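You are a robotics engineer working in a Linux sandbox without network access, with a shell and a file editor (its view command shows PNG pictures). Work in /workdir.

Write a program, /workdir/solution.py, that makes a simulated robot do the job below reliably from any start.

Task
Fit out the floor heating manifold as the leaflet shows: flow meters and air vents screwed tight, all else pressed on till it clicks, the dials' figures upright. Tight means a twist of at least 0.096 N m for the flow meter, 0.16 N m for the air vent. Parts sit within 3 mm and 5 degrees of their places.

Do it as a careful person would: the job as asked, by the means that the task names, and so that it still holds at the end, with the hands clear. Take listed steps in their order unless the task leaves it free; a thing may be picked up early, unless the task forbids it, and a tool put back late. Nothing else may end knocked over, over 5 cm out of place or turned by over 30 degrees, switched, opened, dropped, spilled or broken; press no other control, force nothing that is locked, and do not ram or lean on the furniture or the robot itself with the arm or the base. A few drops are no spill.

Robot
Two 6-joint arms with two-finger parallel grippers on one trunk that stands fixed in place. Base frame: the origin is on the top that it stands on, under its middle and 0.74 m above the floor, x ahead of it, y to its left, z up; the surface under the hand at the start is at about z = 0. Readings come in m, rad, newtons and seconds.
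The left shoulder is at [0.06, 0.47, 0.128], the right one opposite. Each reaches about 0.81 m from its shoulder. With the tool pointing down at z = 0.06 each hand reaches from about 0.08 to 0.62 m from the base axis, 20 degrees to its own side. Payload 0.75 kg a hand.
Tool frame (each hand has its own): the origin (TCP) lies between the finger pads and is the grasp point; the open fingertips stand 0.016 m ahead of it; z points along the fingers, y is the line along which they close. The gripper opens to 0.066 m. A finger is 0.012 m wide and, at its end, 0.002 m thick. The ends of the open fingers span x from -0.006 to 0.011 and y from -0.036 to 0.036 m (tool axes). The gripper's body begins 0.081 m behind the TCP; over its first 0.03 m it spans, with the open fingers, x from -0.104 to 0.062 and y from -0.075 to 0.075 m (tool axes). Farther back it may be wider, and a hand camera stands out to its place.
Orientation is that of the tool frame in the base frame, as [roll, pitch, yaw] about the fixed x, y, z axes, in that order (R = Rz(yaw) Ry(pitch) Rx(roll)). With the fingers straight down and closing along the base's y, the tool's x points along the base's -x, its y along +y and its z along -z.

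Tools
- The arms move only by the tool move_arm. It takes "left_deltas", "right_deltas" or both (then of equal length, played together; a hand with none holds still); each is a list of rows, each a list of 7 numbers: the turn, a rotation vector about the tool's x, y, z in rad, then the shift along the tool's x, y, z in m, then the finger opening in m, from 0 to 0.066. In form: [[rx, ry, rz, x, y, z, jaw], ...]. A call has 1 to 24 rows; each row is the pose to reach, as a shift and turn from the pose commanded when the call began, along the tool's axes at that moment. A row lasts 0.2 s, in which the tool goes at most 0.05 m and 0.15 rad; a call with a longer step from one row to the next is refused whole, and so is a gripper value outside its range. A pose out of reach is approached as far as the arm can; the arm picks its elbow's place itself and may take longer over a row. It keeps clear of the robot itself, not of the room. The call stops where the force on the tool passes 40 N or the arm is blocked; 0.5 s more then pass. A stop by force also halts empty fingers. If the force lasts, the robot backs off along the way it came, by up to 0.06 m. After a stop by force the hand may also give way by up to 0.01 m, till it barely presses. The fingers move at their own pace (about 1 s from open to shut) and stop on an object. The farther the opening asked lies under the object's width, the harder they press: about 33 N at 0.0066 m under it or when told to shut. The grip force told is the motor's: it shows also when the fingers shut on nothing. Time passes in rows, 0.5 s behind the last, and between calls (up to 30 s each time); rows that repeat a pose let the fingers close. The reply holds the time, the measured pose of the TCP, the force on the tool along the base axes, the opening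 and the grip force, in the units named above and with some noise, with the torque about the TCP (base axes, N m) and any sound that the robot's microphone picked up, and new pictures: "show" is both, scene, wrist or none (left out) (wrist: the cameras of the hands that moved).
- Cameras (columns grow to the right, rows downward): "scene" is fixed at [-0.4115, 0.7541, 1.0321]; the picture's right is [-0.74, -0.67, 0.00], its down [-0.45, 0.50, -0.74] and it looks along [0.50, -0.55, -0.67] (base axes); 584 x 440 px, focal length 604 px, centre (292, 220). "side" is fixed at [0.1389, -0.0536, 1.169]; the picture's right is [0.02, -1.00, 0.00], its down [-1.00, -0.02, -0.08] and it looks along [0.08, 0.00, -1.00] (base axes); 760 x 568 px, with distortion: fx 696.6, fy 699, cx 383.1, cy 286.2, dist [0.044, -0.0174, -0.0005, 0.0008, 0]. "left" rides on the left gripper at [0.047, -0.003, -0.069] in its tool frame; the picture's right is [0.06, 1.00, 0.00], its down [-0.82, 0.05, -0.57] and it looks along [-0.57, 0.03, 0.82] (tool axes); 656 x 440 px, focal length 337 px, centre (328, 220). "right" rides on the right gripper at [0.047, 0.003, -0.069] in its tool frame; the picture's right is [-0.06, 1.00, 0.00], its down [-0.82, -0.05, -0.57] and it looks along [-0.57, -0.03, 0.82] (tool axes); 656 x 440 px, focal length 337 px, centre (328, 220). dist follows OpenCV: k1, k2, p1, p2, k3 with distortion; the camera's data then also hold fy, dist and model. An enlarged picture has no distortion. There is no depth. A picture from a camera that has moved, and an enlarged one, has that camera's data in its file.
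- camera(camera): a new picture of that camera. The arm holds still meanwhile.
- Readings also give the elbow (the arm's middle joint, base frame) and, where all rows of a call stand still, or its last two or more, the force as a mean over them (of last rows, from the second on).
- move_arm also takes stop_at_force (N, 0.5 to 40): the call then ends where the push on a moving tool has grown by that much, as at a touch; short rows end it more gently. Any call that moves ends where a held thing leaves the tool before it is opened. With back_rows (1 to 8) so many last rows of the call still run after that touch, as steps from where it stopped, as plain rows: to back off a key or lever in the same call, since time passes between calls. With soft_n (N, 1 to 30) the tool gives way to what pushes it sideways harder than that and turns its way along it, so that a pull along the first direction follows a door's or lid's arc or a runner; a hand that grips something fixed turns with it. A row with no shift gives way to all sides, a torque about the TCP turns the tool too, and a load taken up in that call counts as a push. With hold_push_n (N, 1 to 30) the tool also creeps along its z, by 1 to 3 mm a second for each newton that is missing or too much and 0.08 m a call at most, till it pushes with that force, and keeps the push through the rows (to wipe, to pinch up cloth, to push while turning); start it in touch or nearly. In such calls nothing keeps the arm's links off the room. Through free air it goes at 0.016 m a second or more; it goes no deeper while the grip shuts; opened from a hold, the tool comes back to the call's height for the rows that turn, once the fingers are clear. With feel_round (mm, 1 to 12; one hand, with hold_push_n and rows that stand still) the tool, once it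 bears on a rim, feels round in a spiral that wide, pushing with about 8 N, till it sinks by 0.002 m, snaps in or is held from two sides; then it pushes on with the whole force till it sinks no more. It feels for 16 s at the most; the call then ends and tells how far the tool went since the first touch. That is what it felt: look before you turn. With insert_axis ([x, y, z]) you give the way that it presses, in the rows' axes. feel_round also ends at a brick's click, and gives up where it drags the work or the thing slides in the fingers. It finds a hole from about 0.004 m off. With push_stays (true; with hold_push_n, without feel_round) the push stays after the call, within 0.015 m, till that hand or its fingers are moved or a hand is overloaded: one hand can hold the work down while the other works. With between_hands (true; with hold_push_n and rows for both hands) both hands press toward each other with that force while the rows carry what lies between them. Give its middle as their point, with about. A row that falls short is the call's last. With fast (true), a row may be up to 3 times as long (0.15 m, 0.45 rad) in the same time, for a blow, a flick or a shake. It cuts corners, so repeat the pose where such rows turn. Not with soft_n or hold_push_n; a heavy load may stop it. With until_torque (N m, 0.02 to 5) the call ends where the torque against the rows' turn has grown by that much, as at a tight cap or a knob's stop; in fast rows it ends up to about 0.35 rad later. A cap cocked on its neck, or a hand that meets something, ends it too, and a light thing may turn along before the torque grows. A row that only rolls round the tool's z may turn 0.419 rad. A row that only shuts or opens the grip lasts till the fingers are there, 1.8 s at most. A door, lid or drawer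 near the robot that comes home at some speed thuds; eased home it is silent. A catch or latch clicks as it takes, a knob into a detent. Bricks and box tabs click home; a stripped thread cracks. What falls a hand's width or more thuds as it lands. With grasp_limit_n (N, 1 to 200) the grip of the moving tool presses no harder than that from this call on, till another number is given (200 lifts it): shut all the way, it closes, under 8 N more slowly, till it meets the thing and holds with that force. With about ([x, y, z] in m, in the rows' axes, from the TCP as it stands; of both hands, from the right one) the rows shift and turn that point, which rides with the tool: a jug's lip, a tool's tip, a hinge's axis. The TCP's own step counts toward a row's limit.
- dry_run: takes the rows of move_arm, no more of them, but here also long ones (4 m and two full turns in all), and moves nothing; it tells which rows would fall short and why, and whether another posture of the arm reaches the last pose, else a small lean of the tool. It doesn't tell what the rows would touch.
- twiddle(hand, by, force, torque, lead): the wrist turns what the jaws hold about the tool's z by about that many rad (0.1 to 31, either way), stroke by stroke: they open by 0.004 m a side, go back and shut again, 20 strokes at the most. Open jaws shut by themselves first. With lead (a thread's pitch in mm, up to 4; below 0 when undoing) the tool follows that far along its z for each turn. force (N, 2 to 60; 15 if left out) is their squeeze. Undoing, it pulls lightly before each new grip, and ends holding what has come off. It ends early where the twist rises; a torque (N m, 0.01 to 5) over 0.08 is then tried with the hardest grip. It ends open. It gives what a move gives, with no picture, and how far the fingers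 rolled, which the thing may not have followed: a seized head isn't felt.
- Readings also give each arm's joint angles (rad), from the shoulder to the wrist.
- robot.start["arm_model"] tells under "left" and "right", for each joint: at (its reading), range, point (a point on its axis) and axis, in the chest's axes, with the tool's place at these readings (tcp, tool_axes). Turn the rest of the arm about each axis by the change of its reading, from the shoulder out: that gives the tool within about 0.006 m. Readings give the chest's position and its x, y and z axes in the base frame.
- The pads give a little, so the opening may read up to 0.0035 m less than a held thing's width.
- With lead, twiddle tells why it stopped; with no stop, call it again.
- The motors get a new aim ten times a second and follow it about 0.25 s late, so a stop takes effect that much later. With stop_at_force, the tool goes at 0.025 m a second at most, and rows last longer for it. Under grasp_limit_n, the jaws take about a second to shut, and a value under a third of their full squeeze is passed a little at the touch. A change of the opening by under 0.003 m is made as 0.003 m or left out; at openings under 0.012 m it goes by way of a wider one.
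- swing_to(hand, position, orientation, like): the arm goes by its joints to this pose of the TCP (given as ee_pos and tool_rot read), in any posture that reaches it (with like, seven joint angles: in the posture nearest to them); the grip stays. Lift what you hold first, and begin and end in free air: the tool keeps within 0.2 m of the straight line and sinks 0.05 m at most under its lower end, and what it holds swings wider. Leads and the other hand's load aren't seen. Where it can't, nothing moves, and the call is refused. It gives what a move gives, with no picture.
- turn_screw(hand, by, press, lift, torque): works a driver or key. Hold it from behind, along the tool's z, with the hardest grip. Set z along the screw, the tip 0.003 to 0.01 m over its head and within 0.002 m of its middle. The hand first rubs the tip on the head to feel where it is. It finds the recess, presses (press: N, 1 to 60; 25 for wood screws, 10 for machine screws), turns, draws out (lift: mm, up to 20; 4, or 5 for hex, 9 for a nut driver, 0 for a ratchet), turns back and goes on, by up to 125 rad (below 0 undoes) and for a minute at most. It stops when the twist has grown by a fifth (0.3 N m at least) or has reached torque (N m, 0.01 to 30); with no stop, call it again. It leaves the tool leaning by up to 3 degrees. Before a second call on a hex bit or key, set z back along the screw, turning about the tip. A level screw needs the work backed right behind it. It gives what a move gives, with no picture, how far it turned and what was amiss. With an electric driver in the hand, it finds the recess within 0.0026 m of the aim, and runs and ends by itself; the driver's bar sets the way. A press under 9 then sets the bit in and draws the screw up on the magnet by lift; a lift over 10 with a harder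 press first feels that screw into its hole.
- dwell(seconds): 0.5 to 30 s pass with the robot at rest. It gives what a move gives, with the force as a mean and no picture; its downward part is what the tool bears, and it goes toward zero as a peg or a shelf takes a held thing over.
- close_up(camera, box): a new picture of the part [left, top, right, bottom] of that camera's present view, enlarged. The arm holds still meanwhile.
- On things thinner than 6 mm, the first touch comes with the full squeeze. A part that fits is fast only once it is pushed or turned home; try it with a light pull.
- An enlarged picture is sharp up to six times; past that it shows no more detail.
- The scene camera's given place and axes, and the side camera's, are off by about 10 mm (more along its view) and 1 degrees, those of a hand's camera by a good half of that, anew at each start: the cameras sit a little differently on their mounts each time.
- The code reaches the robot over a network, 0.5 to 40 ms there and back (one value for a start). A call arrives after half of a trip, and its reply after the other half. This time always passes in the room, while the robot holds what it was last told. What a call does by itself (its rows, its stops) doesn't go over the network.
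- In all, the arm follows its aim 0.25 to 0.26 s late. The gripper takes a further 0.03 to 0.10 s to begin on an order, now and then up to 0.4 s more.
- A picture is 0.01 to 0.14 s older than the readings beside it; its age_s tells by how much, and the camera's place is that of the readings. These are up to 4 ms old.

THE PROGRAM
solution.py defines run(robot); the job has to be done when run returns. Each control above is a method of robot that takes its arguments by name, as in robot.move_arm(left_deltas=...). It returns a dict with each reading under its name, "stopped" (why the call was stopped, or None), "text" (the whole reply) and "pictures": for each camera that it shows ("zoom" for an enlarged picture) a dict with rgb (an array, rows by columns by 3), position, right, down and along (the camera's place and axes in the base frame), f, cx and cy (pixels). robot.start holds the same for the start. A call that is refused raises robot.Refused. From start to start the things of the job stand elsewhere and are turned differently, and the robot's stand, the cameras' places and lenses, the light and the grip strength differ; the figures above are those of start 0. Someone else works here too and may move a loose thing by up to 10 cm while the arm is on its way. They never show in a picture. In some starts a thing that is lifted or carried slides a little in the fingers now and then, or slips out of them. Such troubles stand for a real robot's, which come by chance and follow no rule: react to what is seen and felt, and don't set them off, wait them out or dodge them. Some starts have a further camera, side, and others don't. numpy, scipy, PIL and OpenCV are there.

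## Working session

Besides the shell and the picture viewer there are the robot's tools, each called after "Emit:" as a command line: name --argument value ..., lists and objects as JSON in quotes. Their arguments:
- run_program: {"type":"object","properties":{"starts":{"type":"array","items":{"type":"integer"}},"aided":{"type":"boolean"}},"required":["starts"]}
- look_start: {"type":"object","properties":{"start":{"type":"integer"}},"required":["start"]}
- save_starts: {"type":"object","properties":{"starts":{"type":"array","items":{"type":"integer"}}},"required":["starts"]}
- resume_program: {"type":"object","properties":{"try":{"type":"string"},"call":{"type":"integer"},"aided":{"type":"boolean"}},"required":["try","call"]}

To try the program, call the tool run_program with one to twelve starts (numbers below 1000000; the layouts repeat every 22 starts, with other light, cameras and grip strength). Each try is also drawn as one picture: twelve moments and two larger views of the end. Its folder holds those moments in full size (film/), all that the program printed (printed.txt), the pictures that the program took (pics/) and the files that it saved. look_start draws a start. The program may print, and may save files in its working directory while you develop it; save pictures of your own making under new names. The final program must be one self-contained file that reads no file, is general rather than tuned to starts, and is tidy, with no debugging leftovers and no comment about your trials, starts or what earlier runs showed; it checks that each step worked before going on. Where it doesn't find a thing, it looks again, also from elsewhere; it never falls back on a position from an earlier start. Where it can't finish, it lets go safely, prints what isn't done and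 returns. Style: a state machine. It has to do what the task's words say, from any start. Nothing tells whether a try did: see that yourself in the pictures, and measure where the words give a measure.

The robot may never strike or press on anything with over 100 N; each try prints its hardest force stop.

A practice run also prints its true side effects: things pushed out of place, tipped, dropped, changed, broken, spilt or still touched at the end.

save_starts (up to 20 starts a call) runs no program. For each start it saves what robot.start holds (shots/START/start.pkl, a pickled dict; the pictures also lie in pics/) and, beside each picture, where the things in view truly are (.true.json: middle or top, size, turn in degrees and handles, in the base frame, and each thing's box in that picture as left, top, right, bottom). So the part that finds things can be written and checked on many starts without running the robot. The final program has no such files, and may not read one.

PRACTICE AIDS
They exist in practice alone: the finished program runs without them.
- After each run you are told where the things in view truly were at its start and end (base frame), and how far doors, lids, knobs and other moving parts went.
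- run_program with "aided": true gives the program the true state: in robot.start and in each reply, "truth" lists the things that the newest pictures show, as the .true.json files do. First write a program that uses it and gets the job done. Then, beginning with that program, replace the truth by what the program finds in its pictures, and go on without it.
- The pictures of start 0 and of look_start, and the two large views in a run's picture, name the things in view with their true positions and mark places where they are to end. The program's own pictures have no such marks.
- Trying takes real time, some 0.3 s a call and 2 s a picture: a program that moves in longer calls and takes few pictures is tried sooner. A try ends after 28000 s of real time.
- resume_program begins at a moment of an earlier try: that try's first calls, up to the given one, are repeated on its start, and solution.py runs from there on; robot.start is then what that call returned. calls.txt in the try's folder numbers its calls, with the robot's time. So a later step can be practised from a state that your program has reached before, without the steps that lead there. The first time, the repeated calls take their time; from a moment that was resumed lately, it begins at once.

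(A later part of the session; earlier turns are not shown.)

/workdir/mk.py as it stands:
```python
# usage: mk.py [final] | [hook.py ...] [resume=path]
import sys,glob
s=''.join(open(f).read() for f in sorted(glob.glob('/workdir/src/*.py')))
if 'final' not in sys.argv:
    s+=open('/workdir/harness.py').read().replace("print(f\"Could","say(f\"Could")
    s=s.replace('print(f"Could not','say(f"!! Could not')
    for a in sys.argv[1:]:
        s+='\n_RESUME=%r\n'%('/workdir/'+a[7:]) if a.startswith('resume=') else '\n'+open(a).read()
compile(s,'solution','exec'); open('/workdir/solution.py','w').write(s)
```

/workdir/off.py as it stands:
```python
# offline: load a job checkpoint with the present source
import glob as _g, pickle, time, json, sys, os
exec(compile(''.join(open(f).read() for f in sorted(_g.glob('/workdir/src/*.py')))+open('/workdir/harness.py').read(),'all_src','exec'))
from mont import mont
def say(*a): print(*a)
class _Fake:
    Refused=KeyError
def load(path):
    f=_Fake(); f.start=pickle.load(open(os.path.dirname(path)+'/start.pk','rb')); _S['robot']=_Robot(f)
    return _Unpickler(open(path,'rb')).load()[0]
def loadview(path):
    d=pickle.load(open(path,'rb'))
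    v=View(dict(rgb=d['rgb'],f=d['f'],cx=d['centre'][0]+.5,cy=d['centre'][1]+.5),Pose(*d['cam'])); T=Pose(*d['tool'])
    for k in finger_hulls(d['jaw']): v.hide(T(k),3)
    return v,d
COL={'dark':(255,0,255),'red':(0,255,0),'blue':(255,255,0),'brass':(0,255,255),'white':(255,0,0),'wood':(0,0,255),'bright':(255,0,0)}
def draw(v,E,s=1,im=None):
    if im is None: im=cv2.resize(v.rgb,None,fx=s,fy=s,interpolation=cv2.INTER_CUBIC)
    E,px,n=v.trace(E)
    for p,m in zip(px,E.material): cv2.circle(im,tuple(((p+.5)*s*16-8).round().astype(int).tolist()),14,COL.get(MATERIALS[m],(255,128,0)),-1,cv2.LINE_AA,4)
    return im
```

```bash
cd /workdir; grep -v "look\|scan\|PLAN" runs/022_start100/dev.txt | cut -c1-190 | head -150
```

```text
0 #0 LOCATE 
20 #15   pick ('left', 'flow meter [-147.  225.   11.] tilt 96 d11.0', 'lean -60', 'spin 0', 'score 4.0')
20 #15 APPROACH 
39 #17 GRASP 
42 #21       line z 18.0 [0.5 0.4 0.5] F [0.2 0.2 1.9]
44 #24     held True 0.65/0.70 121 slid [ 2.9 -1.2 -0.2 -0.3 -0.5 -0.4] mid [ 8.4  0.1 17.2] lean -60.1 -0.2 jaw 14.3
44 #24 CARRY 
48 #26     held True 0.48/0.64 123 slid [ 0. -0. -0. -0.  0. -0.] mid [ 7.3  0.7 23.6] lean -59.1 -0.5 jaw 14.3
48 #26 INSERT flow meter 3
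49 #28     held True 0.57/0.63 123 slid [ 0.5 -1.2 -0.  -0.2 -0.1  0.3] mid [ 7.3  0.6 23.4] lean -59.0 -0.6 jaw 14.3
54 #32       sink off [-1.7  4.7] rim +0.0 depth 1.0 at [-1.1  4.6] F [-2.   1.2  6.8]
58 #36       sink off [-0.  0.] rim -1.0 depth 0.0 at [0.1 0.5] F [-3.   0.9  5.4]
64 #43       sink off [-1.2 -0.4] rim -1.0 depth -0.3 at [-1.   0.7] F [-1.2 -1.9  8.3]
70 #50       sink off [1.2 0.4] rim -1.0 depth -0.1 at [ 1.  -0.1] F [-0.9  0.7  4. ]
75 #56       sink off [-1.   0.9] rim -1.0 depth -0.2 at [-0.6  0.2] F [-1.6  0.5  6.5]
81 #63       sink off [ 1.  -0.9] rim -1.0 depth -0.1 at [ 1.4 -1.7] F [-0.4 -4.1  8.2]
88 #70       sink off [0.2 1.3] rim -1.0 depth -0.2 at [-0.4 -0.2] F [-0.1 -2.9  7.7]
94 #77       sink off [-0.2 -1.3] rim -1.0 depth -0.2 at [ 0.3 -1.3] F [-1.2 -0.6  7.3]
100 #84       sink off [-2.4 -0.9] rim -1.0 depth -0.1 at [-2.3 -0.2] F [-1.3  1.   5.5]
104 #89       sink off [2.4 0.9] rim -1.0 depth -0.1 at [2.  1.4] F [-0.4 -1.   4.8]
106 #91 INSERT flow meter 3
107 #93     held True 0.54/0.59 122 slid [-0.2 -1.5  0.  -0.6 -0.5  0.5] mid [ 7.3  0.5 23.3] lean -59.1 -0.5 jaw 14.3
114 #100       sink off [-1.7  4.7] rim +0.0 depth 1.2 at [-1.2  4.6] F [-1.6 -1.2  6.9]
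117 #104       sink off [-0.  0.] rim -1.2 depth 0.1 at [0.1 0.5] F [ 0.8 -6.4  4.7]
123 #111       sink off [-1.2 -0.4] rim -1.2 depth -0.1 at [-1.4 -0.4] F [-0.7 -0.1  8. ]
128 #118       sink off [1.2 0.4] rim -1.2 depth -0.1 at [1.6 0.1] F [-2.3  4.8  2.2]
135 #125       sink off [-1.   0.9] rim -1.2 depth -0.2 at [-0.6 -0.3] F [-0.1 -1.2  5. ]
142 #132       sink off [ 1.  -0.9] rim -1.2 depth -0.1 at [ 1.7 -1.7] F [ 0.5 -4.1  7.1]
147 #139       sink off [0.1 1.3] rim -1.2 depth -0.1 at [0.9 2. ] F [ 0.3 -5.5  6.6]
150 #142       sink off [-0.1 -1.3] rim -1.2 depth -0.2 at [ 0.3 -1.5] F [-2.5  4.5  5.7]
154 #145       sink off [-2.4 -0.9] rim -1.2 depth -0.1 at [-2.5 -0.9] F [-0.5 -0.7  6.4]
160 #152       sink off [2.4 0.9] rim -1.2 depth 0.1 at [2.7 0.2] F [ 0.8 -4.9  4. ]
161 #154 SET_DOWN 
169 #157     held True 0.56/0.70 121 slid [ 0. -0.  0.  0.  0. -0.] mid [ 8.5  0.  17.5] lean -54.4 -0.1 jaw 14.3
171 #159       line z 47.6 [-1.4 -0.2  2.2] F [-0.4  0.3  2.7]
174 #163   pick ('right', 'flow meter [-235. -125.   31.] tilt 0 d10.0', 'lean -60', 'spin 30', 'score 5.0')
174 #163 APPROACH 
182 #166 GRASP 
186 #171       line z 46.2 [-0.5  0.4  0.3] F [-0.8 -0.2  1.9]
188 #174     held True 0.57/0.74 122 slid [-0.  0. -0.  0.  0.  0.] mid [ 5.8 -0.1 18.8] lean -52.8 0.3 jaw 14.5
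188 #174 CARRY 
193 #176     held True 0.72/0.75 123 slid [-0.1 -0.2  0.   0.1 -0.  -0. ] mid [ 5.9  0.  18.9] lean -52.8 0.7 jaw 14.5
193 #176 INSERT flow meter 2
195 #179     held True 0.76/0.76 124 slid [-0.4 -0.3  0.   0.1 -0.1 -0. ] mid [ 5.9 -0.  18.9] lean -52.9 0.5 jaw 14.5
200 #185       sink off [-5.  0.] rim +0.0 depth -1.0 at [-4.1  1.8] F [1.1 0.9 6.5]
206 #192       sink off [-0.  0.] rim +1.0 depth 0.7 at [1.6 1.1] F [1.6 1.2 2.7]
210 #196       sink off [-0.  -1.3] rim +1.0 depth 0.7 at [ 0.2 -0.1] F [ 0.1 -0.1  5.8]
217 #203       sink off [0.  1.3] rim +1.0 depth 0.9 at [1.  1.3] F [-0.3  0.2  4. ]
224 #211       sink off [-1.2 -0.6] rim +1.0 depth 0.8 at [-0.2  1.2] F [1.6 0.6 8.5]
233 #219       sink off [1.2 0.6] rim +1.0 depth 2.7 at [0.5 3.9] F [5.  6.2 3.4]
238 #225       sink off [-1.2  0.6] rim +1.0 depth 1.1 at [-0.5  1.9] F [0.9 0.3 7.3]
244 #232       sink off [ 1.2 -0.6] rim +1.0 depth 0.7 at [1.2 0.8] F [ 0.  -0.9  3.8]
248 #236       sink off [-0.  -2.6] rim +1.0 depth 0.4 at [ 0.6 -2.2] F [-0.6 -0.8  4.5]
256 #244       sink off [0.  2.6] rim +1.0 depth 2.9 at [0.4 4.4] F [0.5 0.7 2.7]
258 #246 INSERT flow meter 2
259 #248     held True 0.67/0.70 123 slid [-1.1  0.2  0.  -0.1 -0.4 -0. ] mid [ 5.9  0.2 18.9] lean -53.1 -0.1 jaw 14.3
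265 #254       sink off [-5. -0.] rim +0.0 depth -0.9 at [-4.7  0.6] F [ 0.1 -0.4  4.9]
272 #261       sink off [ 0. -0.] rim +0.9 depth 0.8 at [0.3 0.6] F [-0.8 -0.7  6.3]
278 #268       sink off [ 0.  -1.3] rim +0.9 depth 0.9 at [0.7 0.3] F [2.9 2.1 1.7]
282 #273       sink off [-0.   1.3] rim +0.9 depth 1.3 at [0.4 2.8] F [1.3 0.3 5.1]
286 #277       sink off [-1.2 -0.6] rim +0.9 depth 0.7 at [-0.7  0.3] F [1.  0.5 2.9]
293 #284       sink off [1.2 0.6] rim +0.9 depth 0.8 at [0.9 1.7] F [1.8 0.3 2.8]
299 #291       sink off [-1.2  0.6] rim +0.9 depth 0.8 at [-0.7  1.3] F [-0.8 -1.1  5.5]
304 #298       sink off [ 1.2 -0.6] rim +0.9 depth 0.3 at [2.  1.3] F [ 1.5 -0.2  5.8]
308 #301       sink off [ 0.  -2.6] rim +0.9 depth 0.5 at [ 0.3 -1.3] F [0.6 0.6 5.7]
316 #310       sink off [-0.   2.6] rim +0.9 depth 5.0 at [-0.   4.6] F [-0.8  0.1  4.5]
316 #310 RELEASE 
319 #314     seated flow meter 2 False 0.29 160 [ 1.1 -0.5  0.   1.5 -0.1  8.1]
319 #314   pick ('left', 'flow meter [127.  68.  11.] tilt 96 d6.2', 'lean -110', 'spin 10', 'score 2.1')
319 #314 APPROACH 
327 #317 GRASP 
331 #322       line z 20.7 [-0.8  1.2 -1.5] F [ 6.  -5.1 -0.7]
333 #325     held True 0.67/0.69 106 slid [-0.1  0.  -0.  -0.1  0.  -0.1] mid [7.9 0.1 9. ] lean -110.2 -0.1 jaw 14.5
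333 #325 CARRY 
333 #325 SET_DOWN 
343 #328     held True 0.78/0.59 109 slid [-0.  -2.1 -0.  -0.8  0.  -1.6] mid [8.  0.  9.1] lean -110.4 -0.0 jaw 14.5
345 #330       line z 21.3 [0.6 0.8 1.2] F [-0.3  2.   6.8]
348 #334   pick ('right', 'flow meter [-236. -120.   11.] tilt 96 d0.8', 'lean 60', 'spin 180', 'score 5.3')
348 #334 APPROACH 
356 #337 GRASP 
360 #341       line z 20.3 [0.3 0.8 0.2] F [1.2 1.  1.6]
362 #344     held True 1.00/1.00 52 slid [ 0.   0.2 -0.1 -0.3  0.1 -0. ] mid [-6.4 -0.  17.8] lean 60.0 0.1 jaw 14.3
362 #344 CARRY 
370 #347     held True 0.98/0.98 52 slid [ 0.1  0.1  0.  -0.   0.   0.1] mid [-6.4 -0.  17.8] lean 59.9 0.2 jaw 14.3
370 #347 INSERT flow meter 2
372 #351     held True 0.88/0.96 53 slid [-1.  -0.4  0.   0.  -0.3 -0.8] mid [-6.5 -0.  17.7] lean 60.3 0.2 jaw 14.3
378 #357       sink off [4.3 2.5] rim +0.0 depth -1.1 at [4.2 4.2] F [3.2 1.9 9.4]
386 #366       sink off [0. 0.] rim +1.1 depth 4.6 at [-0.1  0.4] F [ 1.7 -0.7  5.7]
386 #366 RELEASE 
389 #370     seated flow meter 2 True 0.87 140 [-1.2 -0.9  0.  -0.2  0.6  3.8]
389 #370 SCREW flow meter 2
389 #370     strokes left lean 0 angle 330
389 #370     strokes right lean -32 angle 100
395 #373     seated flow meter 2 True 0.90 134 [-0.7  0.   0.  -0.1  0.7  2.6]
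399 #376       turn 90 twist 0.07 z 149.9 jaw 14.5 F [ 1.1 -3.8  4.4] T [27. 16.  5.]
400 #377       turn 90 twist 0.10 z 149.3 jaw 14.5 F [ 3.9 -5.   7.5] T [23. 20.  8.]
402 #378       turn 90 twist 0.03 z 149.0 jaw 14.5 F [ 3.5 -5.4  5.6] T [22. 21.  1.]
403 #379       turn 60 twist 0.05 z 148.6 jaw 14.5 F [ 3.9 -5.4  7.9] T [22. 19.  3.]
412 #384       turn 90 twist 0.04 z 148.5 jaw 14.5 F [ 4.  -4.9  1.6] T [19. 20.  2.]
413 #385       turn 90 twist 0.01 z 148.1 jaw 14.5 F [ 1.  -3.2  0.9] T [ 7. 14.  0.]
415 #386       turn 90 twist -0.01 z 147.7 jaw 14.5 F [ 2.  -2.1  1.1] T [17. 15. -2.]
416 #387       turn 60 twist 0.05 z 147.3 jaw 14.5 F [ 1.3 -0.8  1.4] T [2. 8. 5.]
424 #392       turn 50 twist 0.05 z 147.2 jaw 14.5 F [ 3.3 -5.   4.3] T [17. 26.  3.]
425 #393       turn 50 twist 0.03 z 147.0 jaw 14.5 F [-0.7  0.4 -0.1] T [13.  5.  2.]
426 #394       turn 50 twist 0.02 z 146.7 jaw 14.5 F [ 4.9 -4.9  7.2] T [24.  7.  1.]
427 #395       turn 50 twist 0.05 z 146.3 jaw 14.3 F [ 3.3 -5.   8. ] T [17. 22.  3.]
428 #396       turn 50 twist 0.09 z 146.1 jaw 14.3 F [ 1.7 -2.6  1.6] T [12. 21.  7.]
430 #397       turn 50 twist 0.06 z 145.4 jaw 14.5 F [ 4.5 -5.9  6.8] T [45.  9.  4.]
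430 #398       turn 30 twist 0.01 z 145.4 jaw 14.3 F [ 1.2 -1.4  1.1] T [ 9. -3.  1.]
438 #403       turn 50 twist 0.04 z 146.4 jaw 14.5 F [ 3.7 -4.4  6.9] T [12. 28.  2.]
439 #404       turn 50 twist 0.25 z 145.8 jaw 14.6 F [ 1.7 -3.2  0.3] T [11. 10. 24.]
442 #408     seated flow meter 2 True 1.00 134 [-0.1  0.3  0.   0.9  0.2 -2.2]
442 #408   pick ('left', 'flow meter [ 54. 209.  11.] tilt 96 d4.5', 'lean 110', 'spin 190', 'score -3.9')
442 #408 APPROACH 
446 #410 GRASP 
450 #415       line z 19.7 [0.7 1.8 2. ] F [-0.4  2.1  6. ]
452 #418     held True 0.73/0.66 104 slid [ 0.2 -8.8  0.1  6.2 -1.  -5.6] mid [-6.1  0.1 11.6] lean 110.2 -0.4 jaw 14.5
```

```bash
cd /workdir; cat t40.py; echo; cat t41.py; echo; cat src/d_view.py; cat src/b_shapes.py
```

```text
exec(open('off.py').read())
out=[]
for a in sys.argv[1:]:
    v,d=loadview(a); T=Pose(*d['tool']); kind=next(k for k in KINDS if k.name==d['held'][0])
    job=load(sorted(f for f in _g.glob(os.path.dirname(a)+'/j*.pk') if f[-7:-3]>=a[-7:-3])[0])
    pose=T@Pose(*d['held'][1:]); sh=kind.shape
    sp=np.kron(np.eye(2),T.R)@np.diag([.7*DEG]*3+[2*MM,.6*MM,2*MM])
    f=v.locate(lambda t:sh.edges(t,v.camera.p),pose,pose(sh.middle),sp,16)
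    S=3; im=draw(v,sh.edges(f.pose,v.camera.p),S); u,w=(v.project(f.pose(sh.middle))*S).astype(int)
    im=np.pad(im,((500,500),(500,500),(0,0))); out.append(im[w+500-400:w+500+400,u+500-270:u+500+270])
mont(out,'v/a.png',4,.9)

exec(open('off.py').read())
out=[]
for a in sys.argv[1:]:
    v,d=loadview(a); T=Pose(*d['tool'])
    if d['held']: kind=next(k for k in KINDS if k.name==d['held'][0]); pose=T@Pose(*d['held'][1:])
    else:
        n,p,R,_=min(d['loose'],key=lambda l:norm(l[1]-T(0.02*Z))); kind=next(k for k in KINDS if k.name==n); pose=Pose(p,R)
    sh=kind.shape
    sp=np.kron(np.eye(2),T.R)@np.diag([3*DEG]*3+[3*MM,2*MM,3*MM])
    f=v.locate(lambda t:sh.edges(t,v.camera.p),pose,pose(sh.middle),sp,16)
    print(a,'%.2f'%f.share,(T.inv@f.pose)(sh.middle)*1e3,(T.inv@pose)(sh.middle)*1e3,turn_vector((T.inv@f.pose).R@(T.inv@pose).R.T)/DEG)
    S=3; im=draw(v,sh.edges(f.pose,v.camera.p),S); u,w=(v.project(f.pose(sh.middle))*S).astype(int)
    im=np.pad(im,((500,500),(500,500),(0,0))); out.append(im[w+500-400:w+500+400,u+500-200:u+500+200])
mont(out,'v/a.png',5,.95)



# ---------------------------------------------------------------- pictures

@dataclass
class Fit:
    pose: Pose
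    information: np.ndarray  # on a twist about the pivot, from the picture alone
    share: float             # of the edge points in view that were found
    count: int               # of the edge points in view

    @property
    def worth(self):
        return self.share * self.count ** 0.4


class View:
    """A picture, the pose of its camera (right, down, along) and the pixels that the hand hides."""

    def __init__(self, picture, camera):
        self.rgb = picture["rgb"]
        self.f, self.centre = picture["f"], np.array([picture["cx"], picture["cy"]]) - 0.5
        self.camera, self.anchored = camera, False
        self.hidden = np.zeros(self.rgb.shape[:2], np.uint8)
        self.size = np.array(self.rgb.shape[1::-1])
        level = max(float(np.median(self.rgb[::8, ::8].max(2))), 60.0)
        self.smooth = cv2.GaussianBlur(self.rgb.astype(np.float32) / level, (0, 0), 0.7)

    def project(self, points):
        local = self.camera.inv(points)
        return local[..., :2] / np.maximum(local[..., 2:], 1e-3) * self.f + self.centre

    def rays(self, pixels):
        flat = (np.asarray(pixels, float) - self.centre) / self.f
        return np.concatenate([flat, np.ones_like(flat[..., :1])], -1) @ self.camera.R.T

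    def on_level(self, pixels, height):
        rays = self.rays(pixels)
        return self.camera.p + rays * (height - self.camera.p[2]) / np.minimum(rays[..., 2:], -1e-3)

    def hide(self, points, margin=3):
        """Marks the hull of these points as hidden."""
        depth = self.camera.inv(points)[:, 2] - 0.02
        ahead, behind = depth > 0, depth <= 0
        if not ahead.any():
            return
        share = (depth[ahead, None] / (depth[ahead, None] - depth[behind]))[..., None]
        cuts = points[ahead, None] + share * (points[behind] - points[ahead, None])
        hull = cv2.convexHull(self.project(np.r_[points[ahead], cuts.reshape(-1, 3)]).round().astype(np.int32))
        cv2.fillConvexPoly(self.hidden, hull, 1)
        cv2.polylines(self.hidden, [hull], True, 1, 2 * margin)

    def shows(self, pixels, border=2):
        inside = ((pixels >= border) & (pixels <= self.size - 1 - border)).all(-1)
        return inside & (self.at(self.hidden, pixels) == 0)

    def at(self, image, pixels):
        index = np.clip(np.rint(pixels), 0, self.size - 1).astype(int)
        return image[index[..., 1], index[..., 0]]

    def trace(self, edges):
        """The edge points in view, their pixels and their outward normals in the picture."""
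        pixels = self.project(edges.point)
        keep = self.shows(pixels)
        edges, pixels = edges[keep], pixels[keep]
        along = unit(self.project(edges.point + 1e-4 * edges.along) - pixels)
        normals = np.c_[along[:, 1], -along[:, 0]]
        outward = ((self.project(edges.point + 1e-4 * edges.out) - pixels) * normals).sum(1)
        return edges, pixels, normals * np.where(outward < 0, -1, 1)[:, None]

    def crossings(self, pixels, normals, material, reach):
        """Offsets along each normal at which the material seems to end, and their strengths."""
        offsets = np.arange(-reach - 2, reach + 3)
        sideways = np.c_[normals[:, 1], -normals[:, 0]]
        line = pixels[:, None] + offsets[None, :, None] * normals[:, None]
        values = 0
        for side in (-1.2, 0, 1.2):
            where = (line + side * sideways[:, None]).astype(np.float32)
            values = values + cv2.remap(self.smooth, where, None, cv2.INTER_LINEAR, borderMode=cv2.BORDER_REPLICATE)
        values = np.einsum("ijk,ik->ij", values, MIX[material]) / 3
        slope = (values[:, 2:] - values[:, :-2]) / 2
        left, middle, right = slope[:, :-2], slope[:, 1:-1], slope[:, 2:]
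        peak = (middle > left) & (middle >= right) & (middle > 0.008) & self.shows(line[:, 2:-2], 1)
        fine = 0.5 * (left - right) / np.minimum(left - 2 * middle + right, -1e-9)
        strength = np.where(peak, middle ** 2 / (middle ** 2 + 0.03 ** 2), 0)
        best = np.argsort(-strength, 1)[:, :4]
        return np.take_along_axis(offsets[2:-2] + np.clip(fine, -1, 1), best, 1), np.take_along_axis(strength, best, 1)

    def fit(self, edges_at, pose, pivot, spread, reaches=(8, 3)):
        """Moves a model onto its edges in the picture.

        edges_at(pose) gives the model's edges. The columns of spread are the twists
        about the pivot by which the pose may be off, one standard deviation each.
        """
        start, state = pose, np.zeros(spread.shape[1])
        for reach in reaches:
            edges, pixels, normals = self.trace(edges_at(pose))
            if len(edges) < 12:
                return Fit(pose, np.zeros((6, 6)), 0.0, len(edges))
            offsets, strengths = self.crossings(pixels, normals, edges.material, reach)
            local = self.camera.inv(edges.point)
            pull = np.c_[normals, -(normals * local[:, :2]).sum(1) / local[:, 2]] * (self.f / local[:, 2:])
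            pull = pull @ self.camera.R.T
            slopes = np.c_[np.cross(edges.point - pivot - (spread @ state)[3:], pull), pull]
            rows, base = slopes @ spread, state
            for width in np.geomspace(reach * 0.6, max(0.8, reach * 0.15), 8):
                miss = offsets - (rows @ (state - base))[:, None]
                odds = strengths * np.exp(-0.5 * (miss / width) ** 2)
                odds = odds / (odds.sum(1, keepdims=True) + 0.15)
                weight, trust = odds.sum(1), 0.25 / width ** 2
                normal = trust * (rows.T * weight) @ rows + np.eye(len(state))
                state = state + np.linalg.solve(normal, trust * rows.T @ (odds * miss).sum(1) - state)
            pose = start.twisted(spread @ state, pivot)
        found = (np.minimum(2 * strengths, 1) * (np.abs(miss) < 1.3)).max(1)
        return Fit(pose, trust * (slopes.T * weight) @ slopes, float(found.mean()), len(edges))

    def search(self, edges, reach, turns=(0,), scales=(1,), shrink=2, keep=3):
        """The best slides of a model across the picture, as (pixels before, pixels after) of its edge points."""
        edges, pixels, normals = self.trace(edges)
        if len(edges) < 12:
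            return []
        pick = np.linspace(0, len(edges) - 1, min(len(edges), 250)).astype(int)
        edges, pixels, normals = edges[pick], pixels[pick], normals[pick]
        small = cv2.resize(self.smooth, None, fx=1 / shrink, fy=1 / shrink, interpolation=cv2.INTER_AREA)
        free = cv2.resize(self.hidden, small.shape[1::-1], interpolation=cv2.INTER_NEAREST) == 0
        span = int(np.ceil(reach / shrink))
        sectors = np.rint(np.arctan2(normals[:, 1], normals[:, 0]) / (np.pi / 6)).astype(int) % 12
        maps = {}
        for material in set(edges.material):
            mixed = small @ MIX[material]
            du, dv = (cv2.Sobel(mixed, cv2.CV_32F, *order, scale=1 / 8) for order in ((1, 0), (0, 1)))
            for sector in set(sectors[edges.material == material]):
                c, s, _ = heading(sector * np.pi / 6)
                slope = np.maximum(c * du + s * dv - np.abs(c * dv - s * du), 0)
                value = np.where(free, slope / (slope + 0.03), 0.15).astype(np.float32)
                maps[material, sector] = np.pad(cv2.GaussianBlur(value, (0, 0), 1.0), span, constant_values=0.15)
        middle, results = pixels.mean(0), []
        for angle in turns:
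            for scale in scales:
                moved = middle + scale * (pixels - middle) @ turn(angle * Z)[:2, :2].T
                cells = np.clip((moved + 0.5) // shrink, 0, np.array(small.shape[1::-1]) - 1).astype(int)
                total = sum(maps[m, s][v:v + 2 * span + 1, u:u + 2 * span + 1]
                            for m, s, (u, v) in zip(edges.material, sectors, cells))
                peaks = np.argwhere(total == cv2.dilate(total, np.ones((7, 7))))
                results += [(total[v, u], moved + (np.array([u, v]) - span) * shrink) for v, u in peaks]
        results.sort(key=lambda result: -result[0])
        chosen = []
        for _, after in results[:60]:
            if len(chosen) < keep and all(norm(after - other).mean() > 2.5 * shrink for other in chosen):
                chosen.append(after)
        return [(edges.point, after) for after in chosen]

    def locate(self, edges_at, pose, pivot, spread, reach, **options):
        """Like fit, for a model that may be up to reach pixels off."""
        best = Fit(pose, np.zeros((6, 6)), 0.0, 0)
        for points, pixels in self.search(edges_at(pose), reach, **options):
            state = np.zeros(spread.shape[1])
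            for _ in range(3):
                images = [self.project(Pose().twisted(spread @ (state + nudge), pivot)(points)).ravel()
                          for nudge in np.r_[[0 * state], 0.01 * np.eye(len(state))]]
                rows = (np.array(images[1:]) - images[0]).T / 0.01
                trust = 2.0 / len(points)
                state = state + np.linalg.solve(trust * rows.T @ rows + np.eye(len(state)),
                                                trust * rows.T @ (pixels.ravel() - images[0]) - state)
            shift = spread @ state
            result = self.fit(edges_at, pose.twisted(shift, pivot), pivot + shift[3:], spread, (10, 5, 3))
            best = max(best, result, key=lambda fit: fit.worth)
        return best


# ---------------------------------------------------------------- shapes and their edges

# For each material, a mix of red, green and blue that rises where the material ends.
# An edge between two materials is read in the mix of the one listed first.
MIXES = {
    "dark": (1.0, 0.0, -0.6),
    "red": (-0.2, 1.0, 0.0),
    "blue": (1.0, 0.0, -0.3),
    "brass": (-0.22, 0.0, 1.0),
    "white": (0.5, 0.0, -1.0),
    "wood": (-0.8, 0.0, 0.8),
    "bright": (-0.5, -0.5, 0.0),
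}
MATERIALS = list(MIXES)
MIX = np.array(list(MIXES.values()), np.float32)
DOT_SPACING = 3 * MM


@dataclass
class Edges:
    """Points on edges, each with its direction, the way out of its material and that material."""
    point: np.ndarray
    along: np.ndarray
    out: np.ndarray
    material: np.ndarray

    def __len__(self):
        return len(self.point)

    def __getitem__(self, keep):
        return Edges(self.point[keep], self.along[keep], self.out[keep], self.material[keep])

    def placed(self, pose):
        return Edges(pose(self.point), self.along @ pose.R.T, self.out @ pose.R.T, self.material)

    @staticmethod
    def of(point, along, out, material):
        point, along, out = np.broadcast_arrays(point, along, out)
        return Edges(point, along, out, np.full(len(point), MATERIALS.index(material)))

    @staticmethod
    def join(pieces):
        if not pieces:
            return Edges.of(np.zeros((0, 3)), X, Y, "dark")
        return Edges(*(np.concatenate([getattr(piece, name) for piece in pieces])
                       for name in ("point", "along", "out", "material")))


class Lathe:
    """A turned shape round the z axis.

    The profile runs up the outside and down the inside. Each of its rows is
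    radius and height in mm, and the material from there to the next row. A fourth
    entry names the mix in which to read an outline at that row, if not its material's.
    """

    def __init__(self, *profile, step=1.5 * MM):
        self.r, self.z = np.array([row[:2] for row in profile], float).T * MM
        self.skin = [row[2] for row in profile[:-1]]
        self.outline = [row[3] if len(row) > 3 else None for row in profile]
        self.run = unit(np.c_[np.diff(self.r), np.diff(self.z)])
        self.normal = np.c_[self.run[:, 1], -self.run[:, 0]]
        self.radius, self.bottom, self.top = self.r.max(), self.z.min(), self.z.max()
        self.middle, self.step = (self.bottom + self.top) / 2 * Z, step
        self.closed = profile[0][:2] == profile[-1][:2]
        self.hull = np.array([r * heading(k * np.pi / 6) + z * Z for k in range(12) for r, z in zip(self.r, self.z)])

    def dots(self):
        """Points spread evenly over the surface, their normals and their materials."""
        lengths = np.hypot(np.diff(self.r), np.diff(self.z))
        dots = []
        for band, length in enumerate(lengths):
            count = int(np.pi * (self.r[band] + self.r[band + 1]) * length / DOT_SPACING ** 2)
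            for k in range(count):
                radial, run = heading(2.4 * k), (0.1 + 0.8 * (k + 0.5) / count) * length * self.run[band]
                dots.append(((self.r[band] + run[0]) * radial + (self.z[band] + run[1]) * Z,
                             self.normal[band, 0] * radial + self.normal[band, 1] * Z, MATERIALS.index(self.skin[band])))
        return [np.array(column) for column in zip(*dots)]

    def seen_dots(self, pose, eye, every=1):
        """The dots that an eye sees, their materials and how squarely each of them faces it."""
        (points, normals, materials), eye = (column[::every] for column in self.dots), pose.inv(eye)
        facing = (unit(eye - points) * normals).sum(1)
        keep = facing > 0.25
        keep[keep] = ~self.covers(points[keep], eye)
        return pose(points[keep]), materials[keep], facing[keep]

    def covers(self, points, eye):
        """Whether the shape lies between each point and the eye."""
        ray = unit(eye - points)[:, None, :]
        start = points[:, None, :]
        r0, z0, dr, dz = self.r[:-1], self.z[:-1], np.diff(self.r), np.diff(self.z) + 1e-6
        slope = dr / dz
        level, rise = r0 + slope * (start[..., 2] - z0), slope * ray[..., 2]
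        a = (ray[..., :2] ** 2).sum(-1) - rise ** 2 + 1e-12
        b = (ray[..., :2] * start[..., :2]).sum(-1) - level * rise
        square = b * b - a * ((start[..., :2] ** 2).sum(-1) - level ** 2)
        root = np.sqrt(np.maximum(square, 0))
        hit = np.zeros(a.shape, bool)
        for reach in ((root - b) / a, (-root - b) / a):
            share = (start[..., 2] + reach * ray[..., 2] - z0) / dz
            hit |= (square > 0) & (reach > 0.6 * MM) & (share >= 0) & (share <= 1)
        return hit.any(1)

    def rim(self, before, after, eye, step):
        """The edge between two bands of the profile, where it is an outline or a change of material."""
        r, z = self.r[after], self.z[after]
        angles = np.linspace(0, 2 * np.pi, max(10, int(2 * np.pi * r / step)), endpoint=False)
        radial = np.c_[np.cos(angles), np.sin(angles), 0 * angles]
        point, along = r * radial + z * Z, np.cross(Z, radial)
        bands = (before, after)
        normals = [self.normal[k, 0] * radial + self.normal[k, 1] * Z for k in bands]
        facing = [((eye - point) * n).sum(1) > 0 for n in normals]
        skins = [self.skin[k] for k in bands]
        found = []
        if self.normal[before] @ self.run[after] < 0:
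            for k in (0, 1):
                if skins[k]:
                    outline = Edges.of(point, along, normals[0] + normals[1], self.outline[after] or skins[k])
                    found.append(outline[facing[k] & ~facing[1 - k]])
        if skins[0] != skins[1]:
            k = min((0, 1), key=lambda i: MATERIALS.index(skins[i]) if skins[i] else len(MATERIALS))
            out = (self.run[bands[k], 0] * radial + self.run[bands[k], 1] * Z) * (1 - 2 * k)
            found.append(Edges.of(point, along, out, skins[k])[facing[0] & facing[1]])
        return found

    def flanks(self, band, eye, step):
        """The two lines along which the eye's rays graze a band of the profile."""
        nr, nz = self.normal[band]
        length = np.hypot(np.diff(self.r)[band], np.diff(self.z)[band])
        if nr < 0.05 or length < 1.5 * MM or not self.skin[band]:
            return []
        cosine = (nr * self.r[band] + nz * (self.z[band] - eye[2])) / (nr * norm(eye[:2]) + 1e-9)
        if abs(cosine) >= 1:
            return []
        count = int(np.ceil(length / step))
        distance = ((np.arange(count) + 0.5) / count * length)[:, None]
        found = []
        for side in (-1, 1):
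            radial = heading(np.arctan2(eye[1], eye[0]) + side * np.arccos(cosine))
            along = self.run[band, 0] * radial + self.run[band, 1] * Z
            start = self.r[band] * radial + self.z[band] * Z
            found.append(Edges.of(start + distance * along, along, nr * radial + nz * Z, self.skin[band]))
        return found

    def edges(self, pose, eye, step=None):
        """The edges that an eye sees of the shape at this pose."""
        eye, step = pose.inv(eye), step or self.step
        found = []
        for band in range(len(self.skin)):
            if band or self.closed:
                found += self.rim(band - 1, band, eye, step)
            found += self.flanks(band, eye, step)
        found = Edges.join(found)
        lifted = found.point + 0.1 * MM * unit(found.out)
        return found[~self.covers(lifted, eye)].placed(pose)


def box(x0, x1, y0, y1, z0, z1):
    """A solid from sizes in mm: the pose of its middle, its half sizes, and whether it is round."""
    low, high = np.array([x0, y0, z0]) * MM, np.array([x1, y1, z1]) * MM
    return Pose((low + high) / 2), (high - low) / 2, False


def post(x, y, radius, z0, z1):
    return *box(x - radius, x + radius, y - radius, y + radius, z0, z1)[:2], True


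def placed(solids, pose):
    return [(pose @ middle, half, is_round) for middle, half, is_round in solids]


class Solids:
    """Boxes and cylinders, to test lines of sight and clearances against."""

    def __init__(self, solids):
        self.middle = np.array([solid[0].p for solid in solids])[:, None]
        self.axes = np.array([solid[0].R for solid in solids])
        self.half = np.array([solid[1] for solid in solids])[:, None]
        self.round = np.array([solid[2] for solid in solids])[:, None]

    def hulls(self):
        """For each solid, points whose convex hull it is."""
        corners = np.array([(x, y, z) for x in (-1, 1) for y in (-1, 1) for z in (-1, 1)])
        rims = np.array([heading(k * np.pi / 6) + z * Z for k in range(12) for z in (-1, 1)])
        return [(rims if is_round else corners) * half @ axes.T + middle
                for middle, axes, half, is_round in zip(self.middle, self.axes, self.half, self.round)]

    def covers(self, points, eye):
        """Whether a solid lies between each point and the eye."""
        ray = unit(eye - points)
        start, ray = (points + 1.5 * MM * ray - self.middle) @ self.axes, ray @ self.axes + 1e-9
        near, far = (-self.half - start) / ray, (self.half - start) / ray
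        enter, leave = np.minimum(near, far).max(2), np.maximum(near, far).min(2)
        a, b = (ray[..., :2] ** 2).sum(2), (ray[..., :2] * start[..., :2]).sum(2)
        square = b * b - a * ((start[..., :2] ** 2).sum(2) - (self.half[..., 0] - 0.4 * MM) ** 2)
        root = np.sqrt(np.maximum(square, 0))
        enter = np.where(self.round, np.maximum(enter, (-root - b) / a), enter)
        leave = np.where(self.round, np.minimum(leave, (root - b) / a), leave)
        return ((leave > np.maximum(enter, 0)) & (enter < norm(eye - points))).any(0)

    def gaps(self, points, chosen=slice(None)):
        x, y, z = np.abs((points - self.middle[chosen]) @ self.axes[chosen]).transpose(2, 0, 1)
        half, is_round = self.half[chosen], self.round[chosen]
        x, y = np.where(is_round, np.sqrt(x * x + y * y), x), np.where(is_round, 0, y)
        x, y, z = x - half[..., 0], y - half[..., 1], z - half[..., 2]
        outside = np.sqrt(np.maximum(x, 0) ** 2 + np.maximum(y, 0) ** 2 + np.maximum(z, 0) ** 2)
        return outside + np.minimum(np.maximum(np.maximum(x, y), z), 0)

    def clearance(self, points, radii, enough):
        """The least gap between these balls and the solids, or enough if it is more than that."""
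        middle = points.mean(0)
        near = self.gaps(middle[None])[:, 0] < (norm(points - middle) + radii).max() + enough
        return (self.gaps(points, near) - radii).min(initial=enough)


def rectangle_edges(centre, u, v, material, step):
    """The border of the rectangle with this centre and these half sides."""
    pieces = []
    for along, out in ((u, v), (u, -v), (v, u), (v, -u)):
        count = max(2, int(2 * norm(along) / step))
        share = (np.arange(count)[:, None] + 0.5) / count * 2 - 1
        pieces.append(Edges.of(centre + out + share * along, unit(along), unit(out), material))
    return Edges.join(pieces)
```

```bash
cd /workdir; python3 - <<'E'
import cv2,numpy as np,pickle
r='runs/022_start100/'
ims=[]
for n in (24,26,174,176):
    d=pickle.load(open(r+'v%04d.pk'%n,'rb')); a=d['rgb'][0:300,200:440,::-1]; b=cv2.imread(r+'o%04d_held.jpg'%n)[0:300,200:440]
    ims.append(np.vstack([cv2.resize(x,None,fx=1.7,fy=1.7,interpolation=cv2.INTER_CUBIC) for x in (a,b)]))
cv2.imwrite('v/a.png',np.hstack(ims))
E
```

```text
(no output)
```

View /workdir/v/a.png

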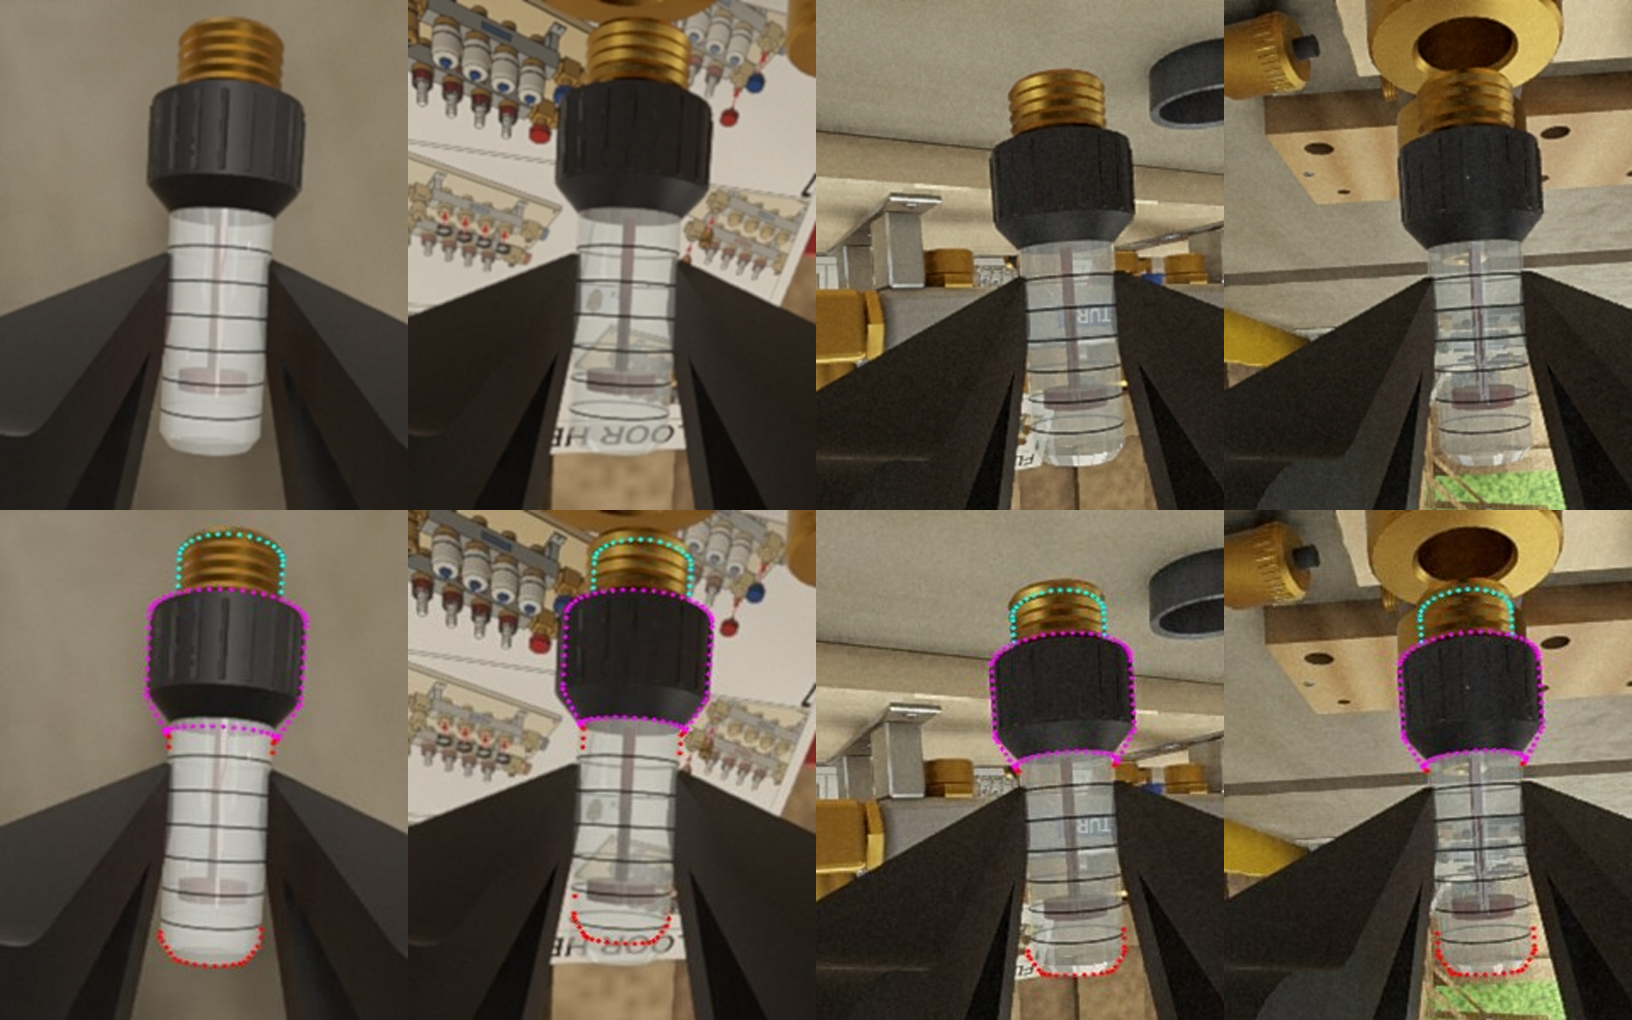

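```bash
cd /workdir; python3 - <<'E'
import json
for t in json.load(open('shots/0/pics/000_scene.true.json'))[:30] if isinstance(json.load(open('shots/0/pics/000_scene.true.json')),list) else [json.load(open('shots/0/pics/000_scene.true.json'))]:
    print(str(t)[:260])
E
python3 - <<'E'
import glob,pickle,collections
c=collections.defaultdict(list)
for f in sorted(glob.glob('/workdir/runs/0[12]*/v*.pk')):
    try: d=pickle.load(open(f,'rb'))
    except Exception as e: continue
    if not isinstance(d,dict) or 'held' not in d: continue
    if d['held']: c[d['held'][0]].append((f[14:],d.get('state')))
for k,v in c.items(): print(k,len(v),[ (a,b) for a,b in v if b=='GRASP'])
E
```

```text
{'time_s': 0.0, 'things': [{'name': 'flow meter', 'centre': [0.203, 0.189, 0.011], 'size': [0.024, 0.024, 0.062], 'yaw': 111.0, 'tilt': 96, 'foot_top_z': [-0.007, 0.028], 'box': [248, 300, 273, 323]}, {'name': 'locking collar', 'centre': [0.432, -0.198, 0.008]
air vent 9 [('016_start22/v0027.pk', 'GRASP'), ('021_start39/v0025.pk', 'GRASP'), ('021_start39/v0105.pk', 'GRASP')]
red dial 18 [('016_start44/v0040.pk', 'GRASP'), ('022_start62/v0041.pk', 'GRASP'), ('022_start62/v0200.pk', 'GRASP'), ('022_start62/v0350.pk', 'GRASP')]
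blue dial 5 [('016_start44/v0085.pk', 'GRASP')]
adapter ring 13 [('016_start66/v0026.pk', 'GRASP'), ('016_start66/v0063.pk', 'GRASP'), ('021_start85/v0028.pk', 'GRASP'), ('021_start85/v0059.pk', 'GRASP')]
valve actuator 12 [('016_start66/v0097.pk', 'GRASP'), ('016_start66/v0130.pk', 'GRASP'), ('021_start85/v0090.pk', 'GRASP'), ('021_start85/v0120.pk', 'GRASP')]
flow meter 29 [('021_start16/v0034.pk', 'GRASP'), ('022_start100/v0024.pk', 'GRASP'), ('022_start100/v0174.pk', 'GRASP'), ('022_start100/v0325.pk', 'GRASP'), ('022_start100/v0344.pk', 'GRASP'), ('022_start100/v0418.pk', 'GRASP'), ('022_start94/v0026.pk', 'GRASP'), ('022_start94/v0101.pk', 'GRASP'), ('022_start94/v0257.pk', 'GRASP')]
locking collar 5 [('022_start94/v0344.pk', 'GRASP'), ('022_start94/v0384.pk', 'GRASP')]
```

```bash
cd /workdir; cat > h_x.py <<'E'
def run(robot):
    for k,box in enumerate(([240,0,400,107],[240,80,400,187],[240,170,400,277],[170,0,498,220])):
        p=robot.close_up(camera='left',box=box)['pictures']['zoom']
        cv2.imwrite('z%d.png'%k,p['rgb'][...,::-1]); _pk.dump(p,open('z%d.pk'%k,'wb')); print(p['rgb'].shape,p['f'],p['cx'],p['cy'])
E
python3 mk.py h_x.py; grep -n "pick" runs/021_start39/dev.txt | head -3
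```

```text
15:20 #16   pick ('left', 'air vent [ 60. 404.  15.] tilt 90 d8.4', 'lean -60', 'spin 0', 'score 5.3')
64:138 #95   pick ('left', 'air vent [132. 114.  15.] tilt 90 d5.2', 'lean -60', 'spin 0', 'score 5.2')
```

Emit:
resume_program --try "022_start100" --call 24 --aided true

```text
start 100: the program ran to its end; ended at 44 s after 4 calls; force stops 0; side effects: flow meter2 is still touched; picture: runs/023_start100/film.png
truly, at the start (base frame, m): flow meter middle [0.442, 0.099, 0.011], turned -130.0 degrees; locking collar middle [0.386, -0.36, 0.008], turned 45.0 degrees; adapter ring middle [0.343, -0.487, 0.006], turned -96.0 degrees; valve actuator middle [0.162, -0.251, 0.026], turned 105.0 degrees; flow meter middle [0.168, 0.255, 0.011], turned 138.0 degrees; locking collar middle [0.493, -0.19, 0.008], turned 96.0 degrees; adapter ring middle [0.43, -0.423, 0.006], turned 72.0 degrees; valve actuator middle [0.354, -0.225, 0.026], turned -55.0 degrees; flow meter middle [0.369, 0.24, 0.011], turned 97.0 degrees; locking collar middle [0.481, -0.018, 0.008], turned 60.0 degrees; adapter ring middle [0.245, -0.297, 0.006], turned -50.0 degrees; valve actuator middle [0.192, -0.415, 0.026], turned 64.0 degrees; flow meter middle [0.162, 0.369, 0.011], turned 77.0 degrees; locking collar middle [0.288, -0.226, 0.008], turned 177.0 degrees; adapter ring middle [0.129, -0.01, 0.006], turned 18.0 degrees; valve actuator middle [0.469, -0.344, 0.026], turned 19.0 degrees
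truly, at the end (base frame, m): flow meter middle [0.442, 0.099, 0.011], turned -130.0 degrees; locking collar middle [0.386, -0.36, 0.008], turned 45.0 degrees; adapter ring middle [0.343, -0.487, 0.006], turned -96.0 degrees; valve actuator middle [0.162, -0.251, 0.026], turned 105.0 degrees; flow meter middle [0.168, 0.255, 0.046], turned 138.0 degrees; locking collar middle [0.493, -0.19, 0.008], turned 96.0 degrees; adapter ring middle [0.43, -0.423, 0.006], turned 72.0 degrees; valve actuator middle [0.354, -0.225, 0.026], turned -55.0 degrees; flow meter middle [0.369, 0.24, 0.011], turned 97.0 degrees; locking collar middle [0.481, -0.018, 0.008], turned 60.0 degrees; adapter ring middle [0.245, -0.297, 0.006], turned -50.0 degrees; valve actuator middle [0.192, -0.415, 0.026], turned 64.0 degrees; flow meter middle [0.162, 0.369, 0.011], turned 77.0 degrees; locking collar middle [0.288, -0.226, 0.008], turned 177.0 degrees; adapter ring middle [0.129, -0.01, 0.006], turned 18.0 degrees; valve actuator middle [0.469, -0.344, 0.026], turned 19.0 degrees
(440, 656, 3) 1381.9 360.8 902.0
(440, 656, 3) 1381.9 360.8 574.6
(440, 656, 3) 1381.9 360.8 205.7
(440, 656, 3) 674.1 316.0 440.0
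```

```bash
cd /workdir; python3 - <<'E'
import cv2,numpy as np
z=[cv2.imread('runs/023_start100/z%d.png'%k) for k in range(4)]
cv2.imwrite('v/a.png',np.vstack([np.hstack(z[:2]),np.hstack(z[2:])]))
E
```

```text
(no output)
```

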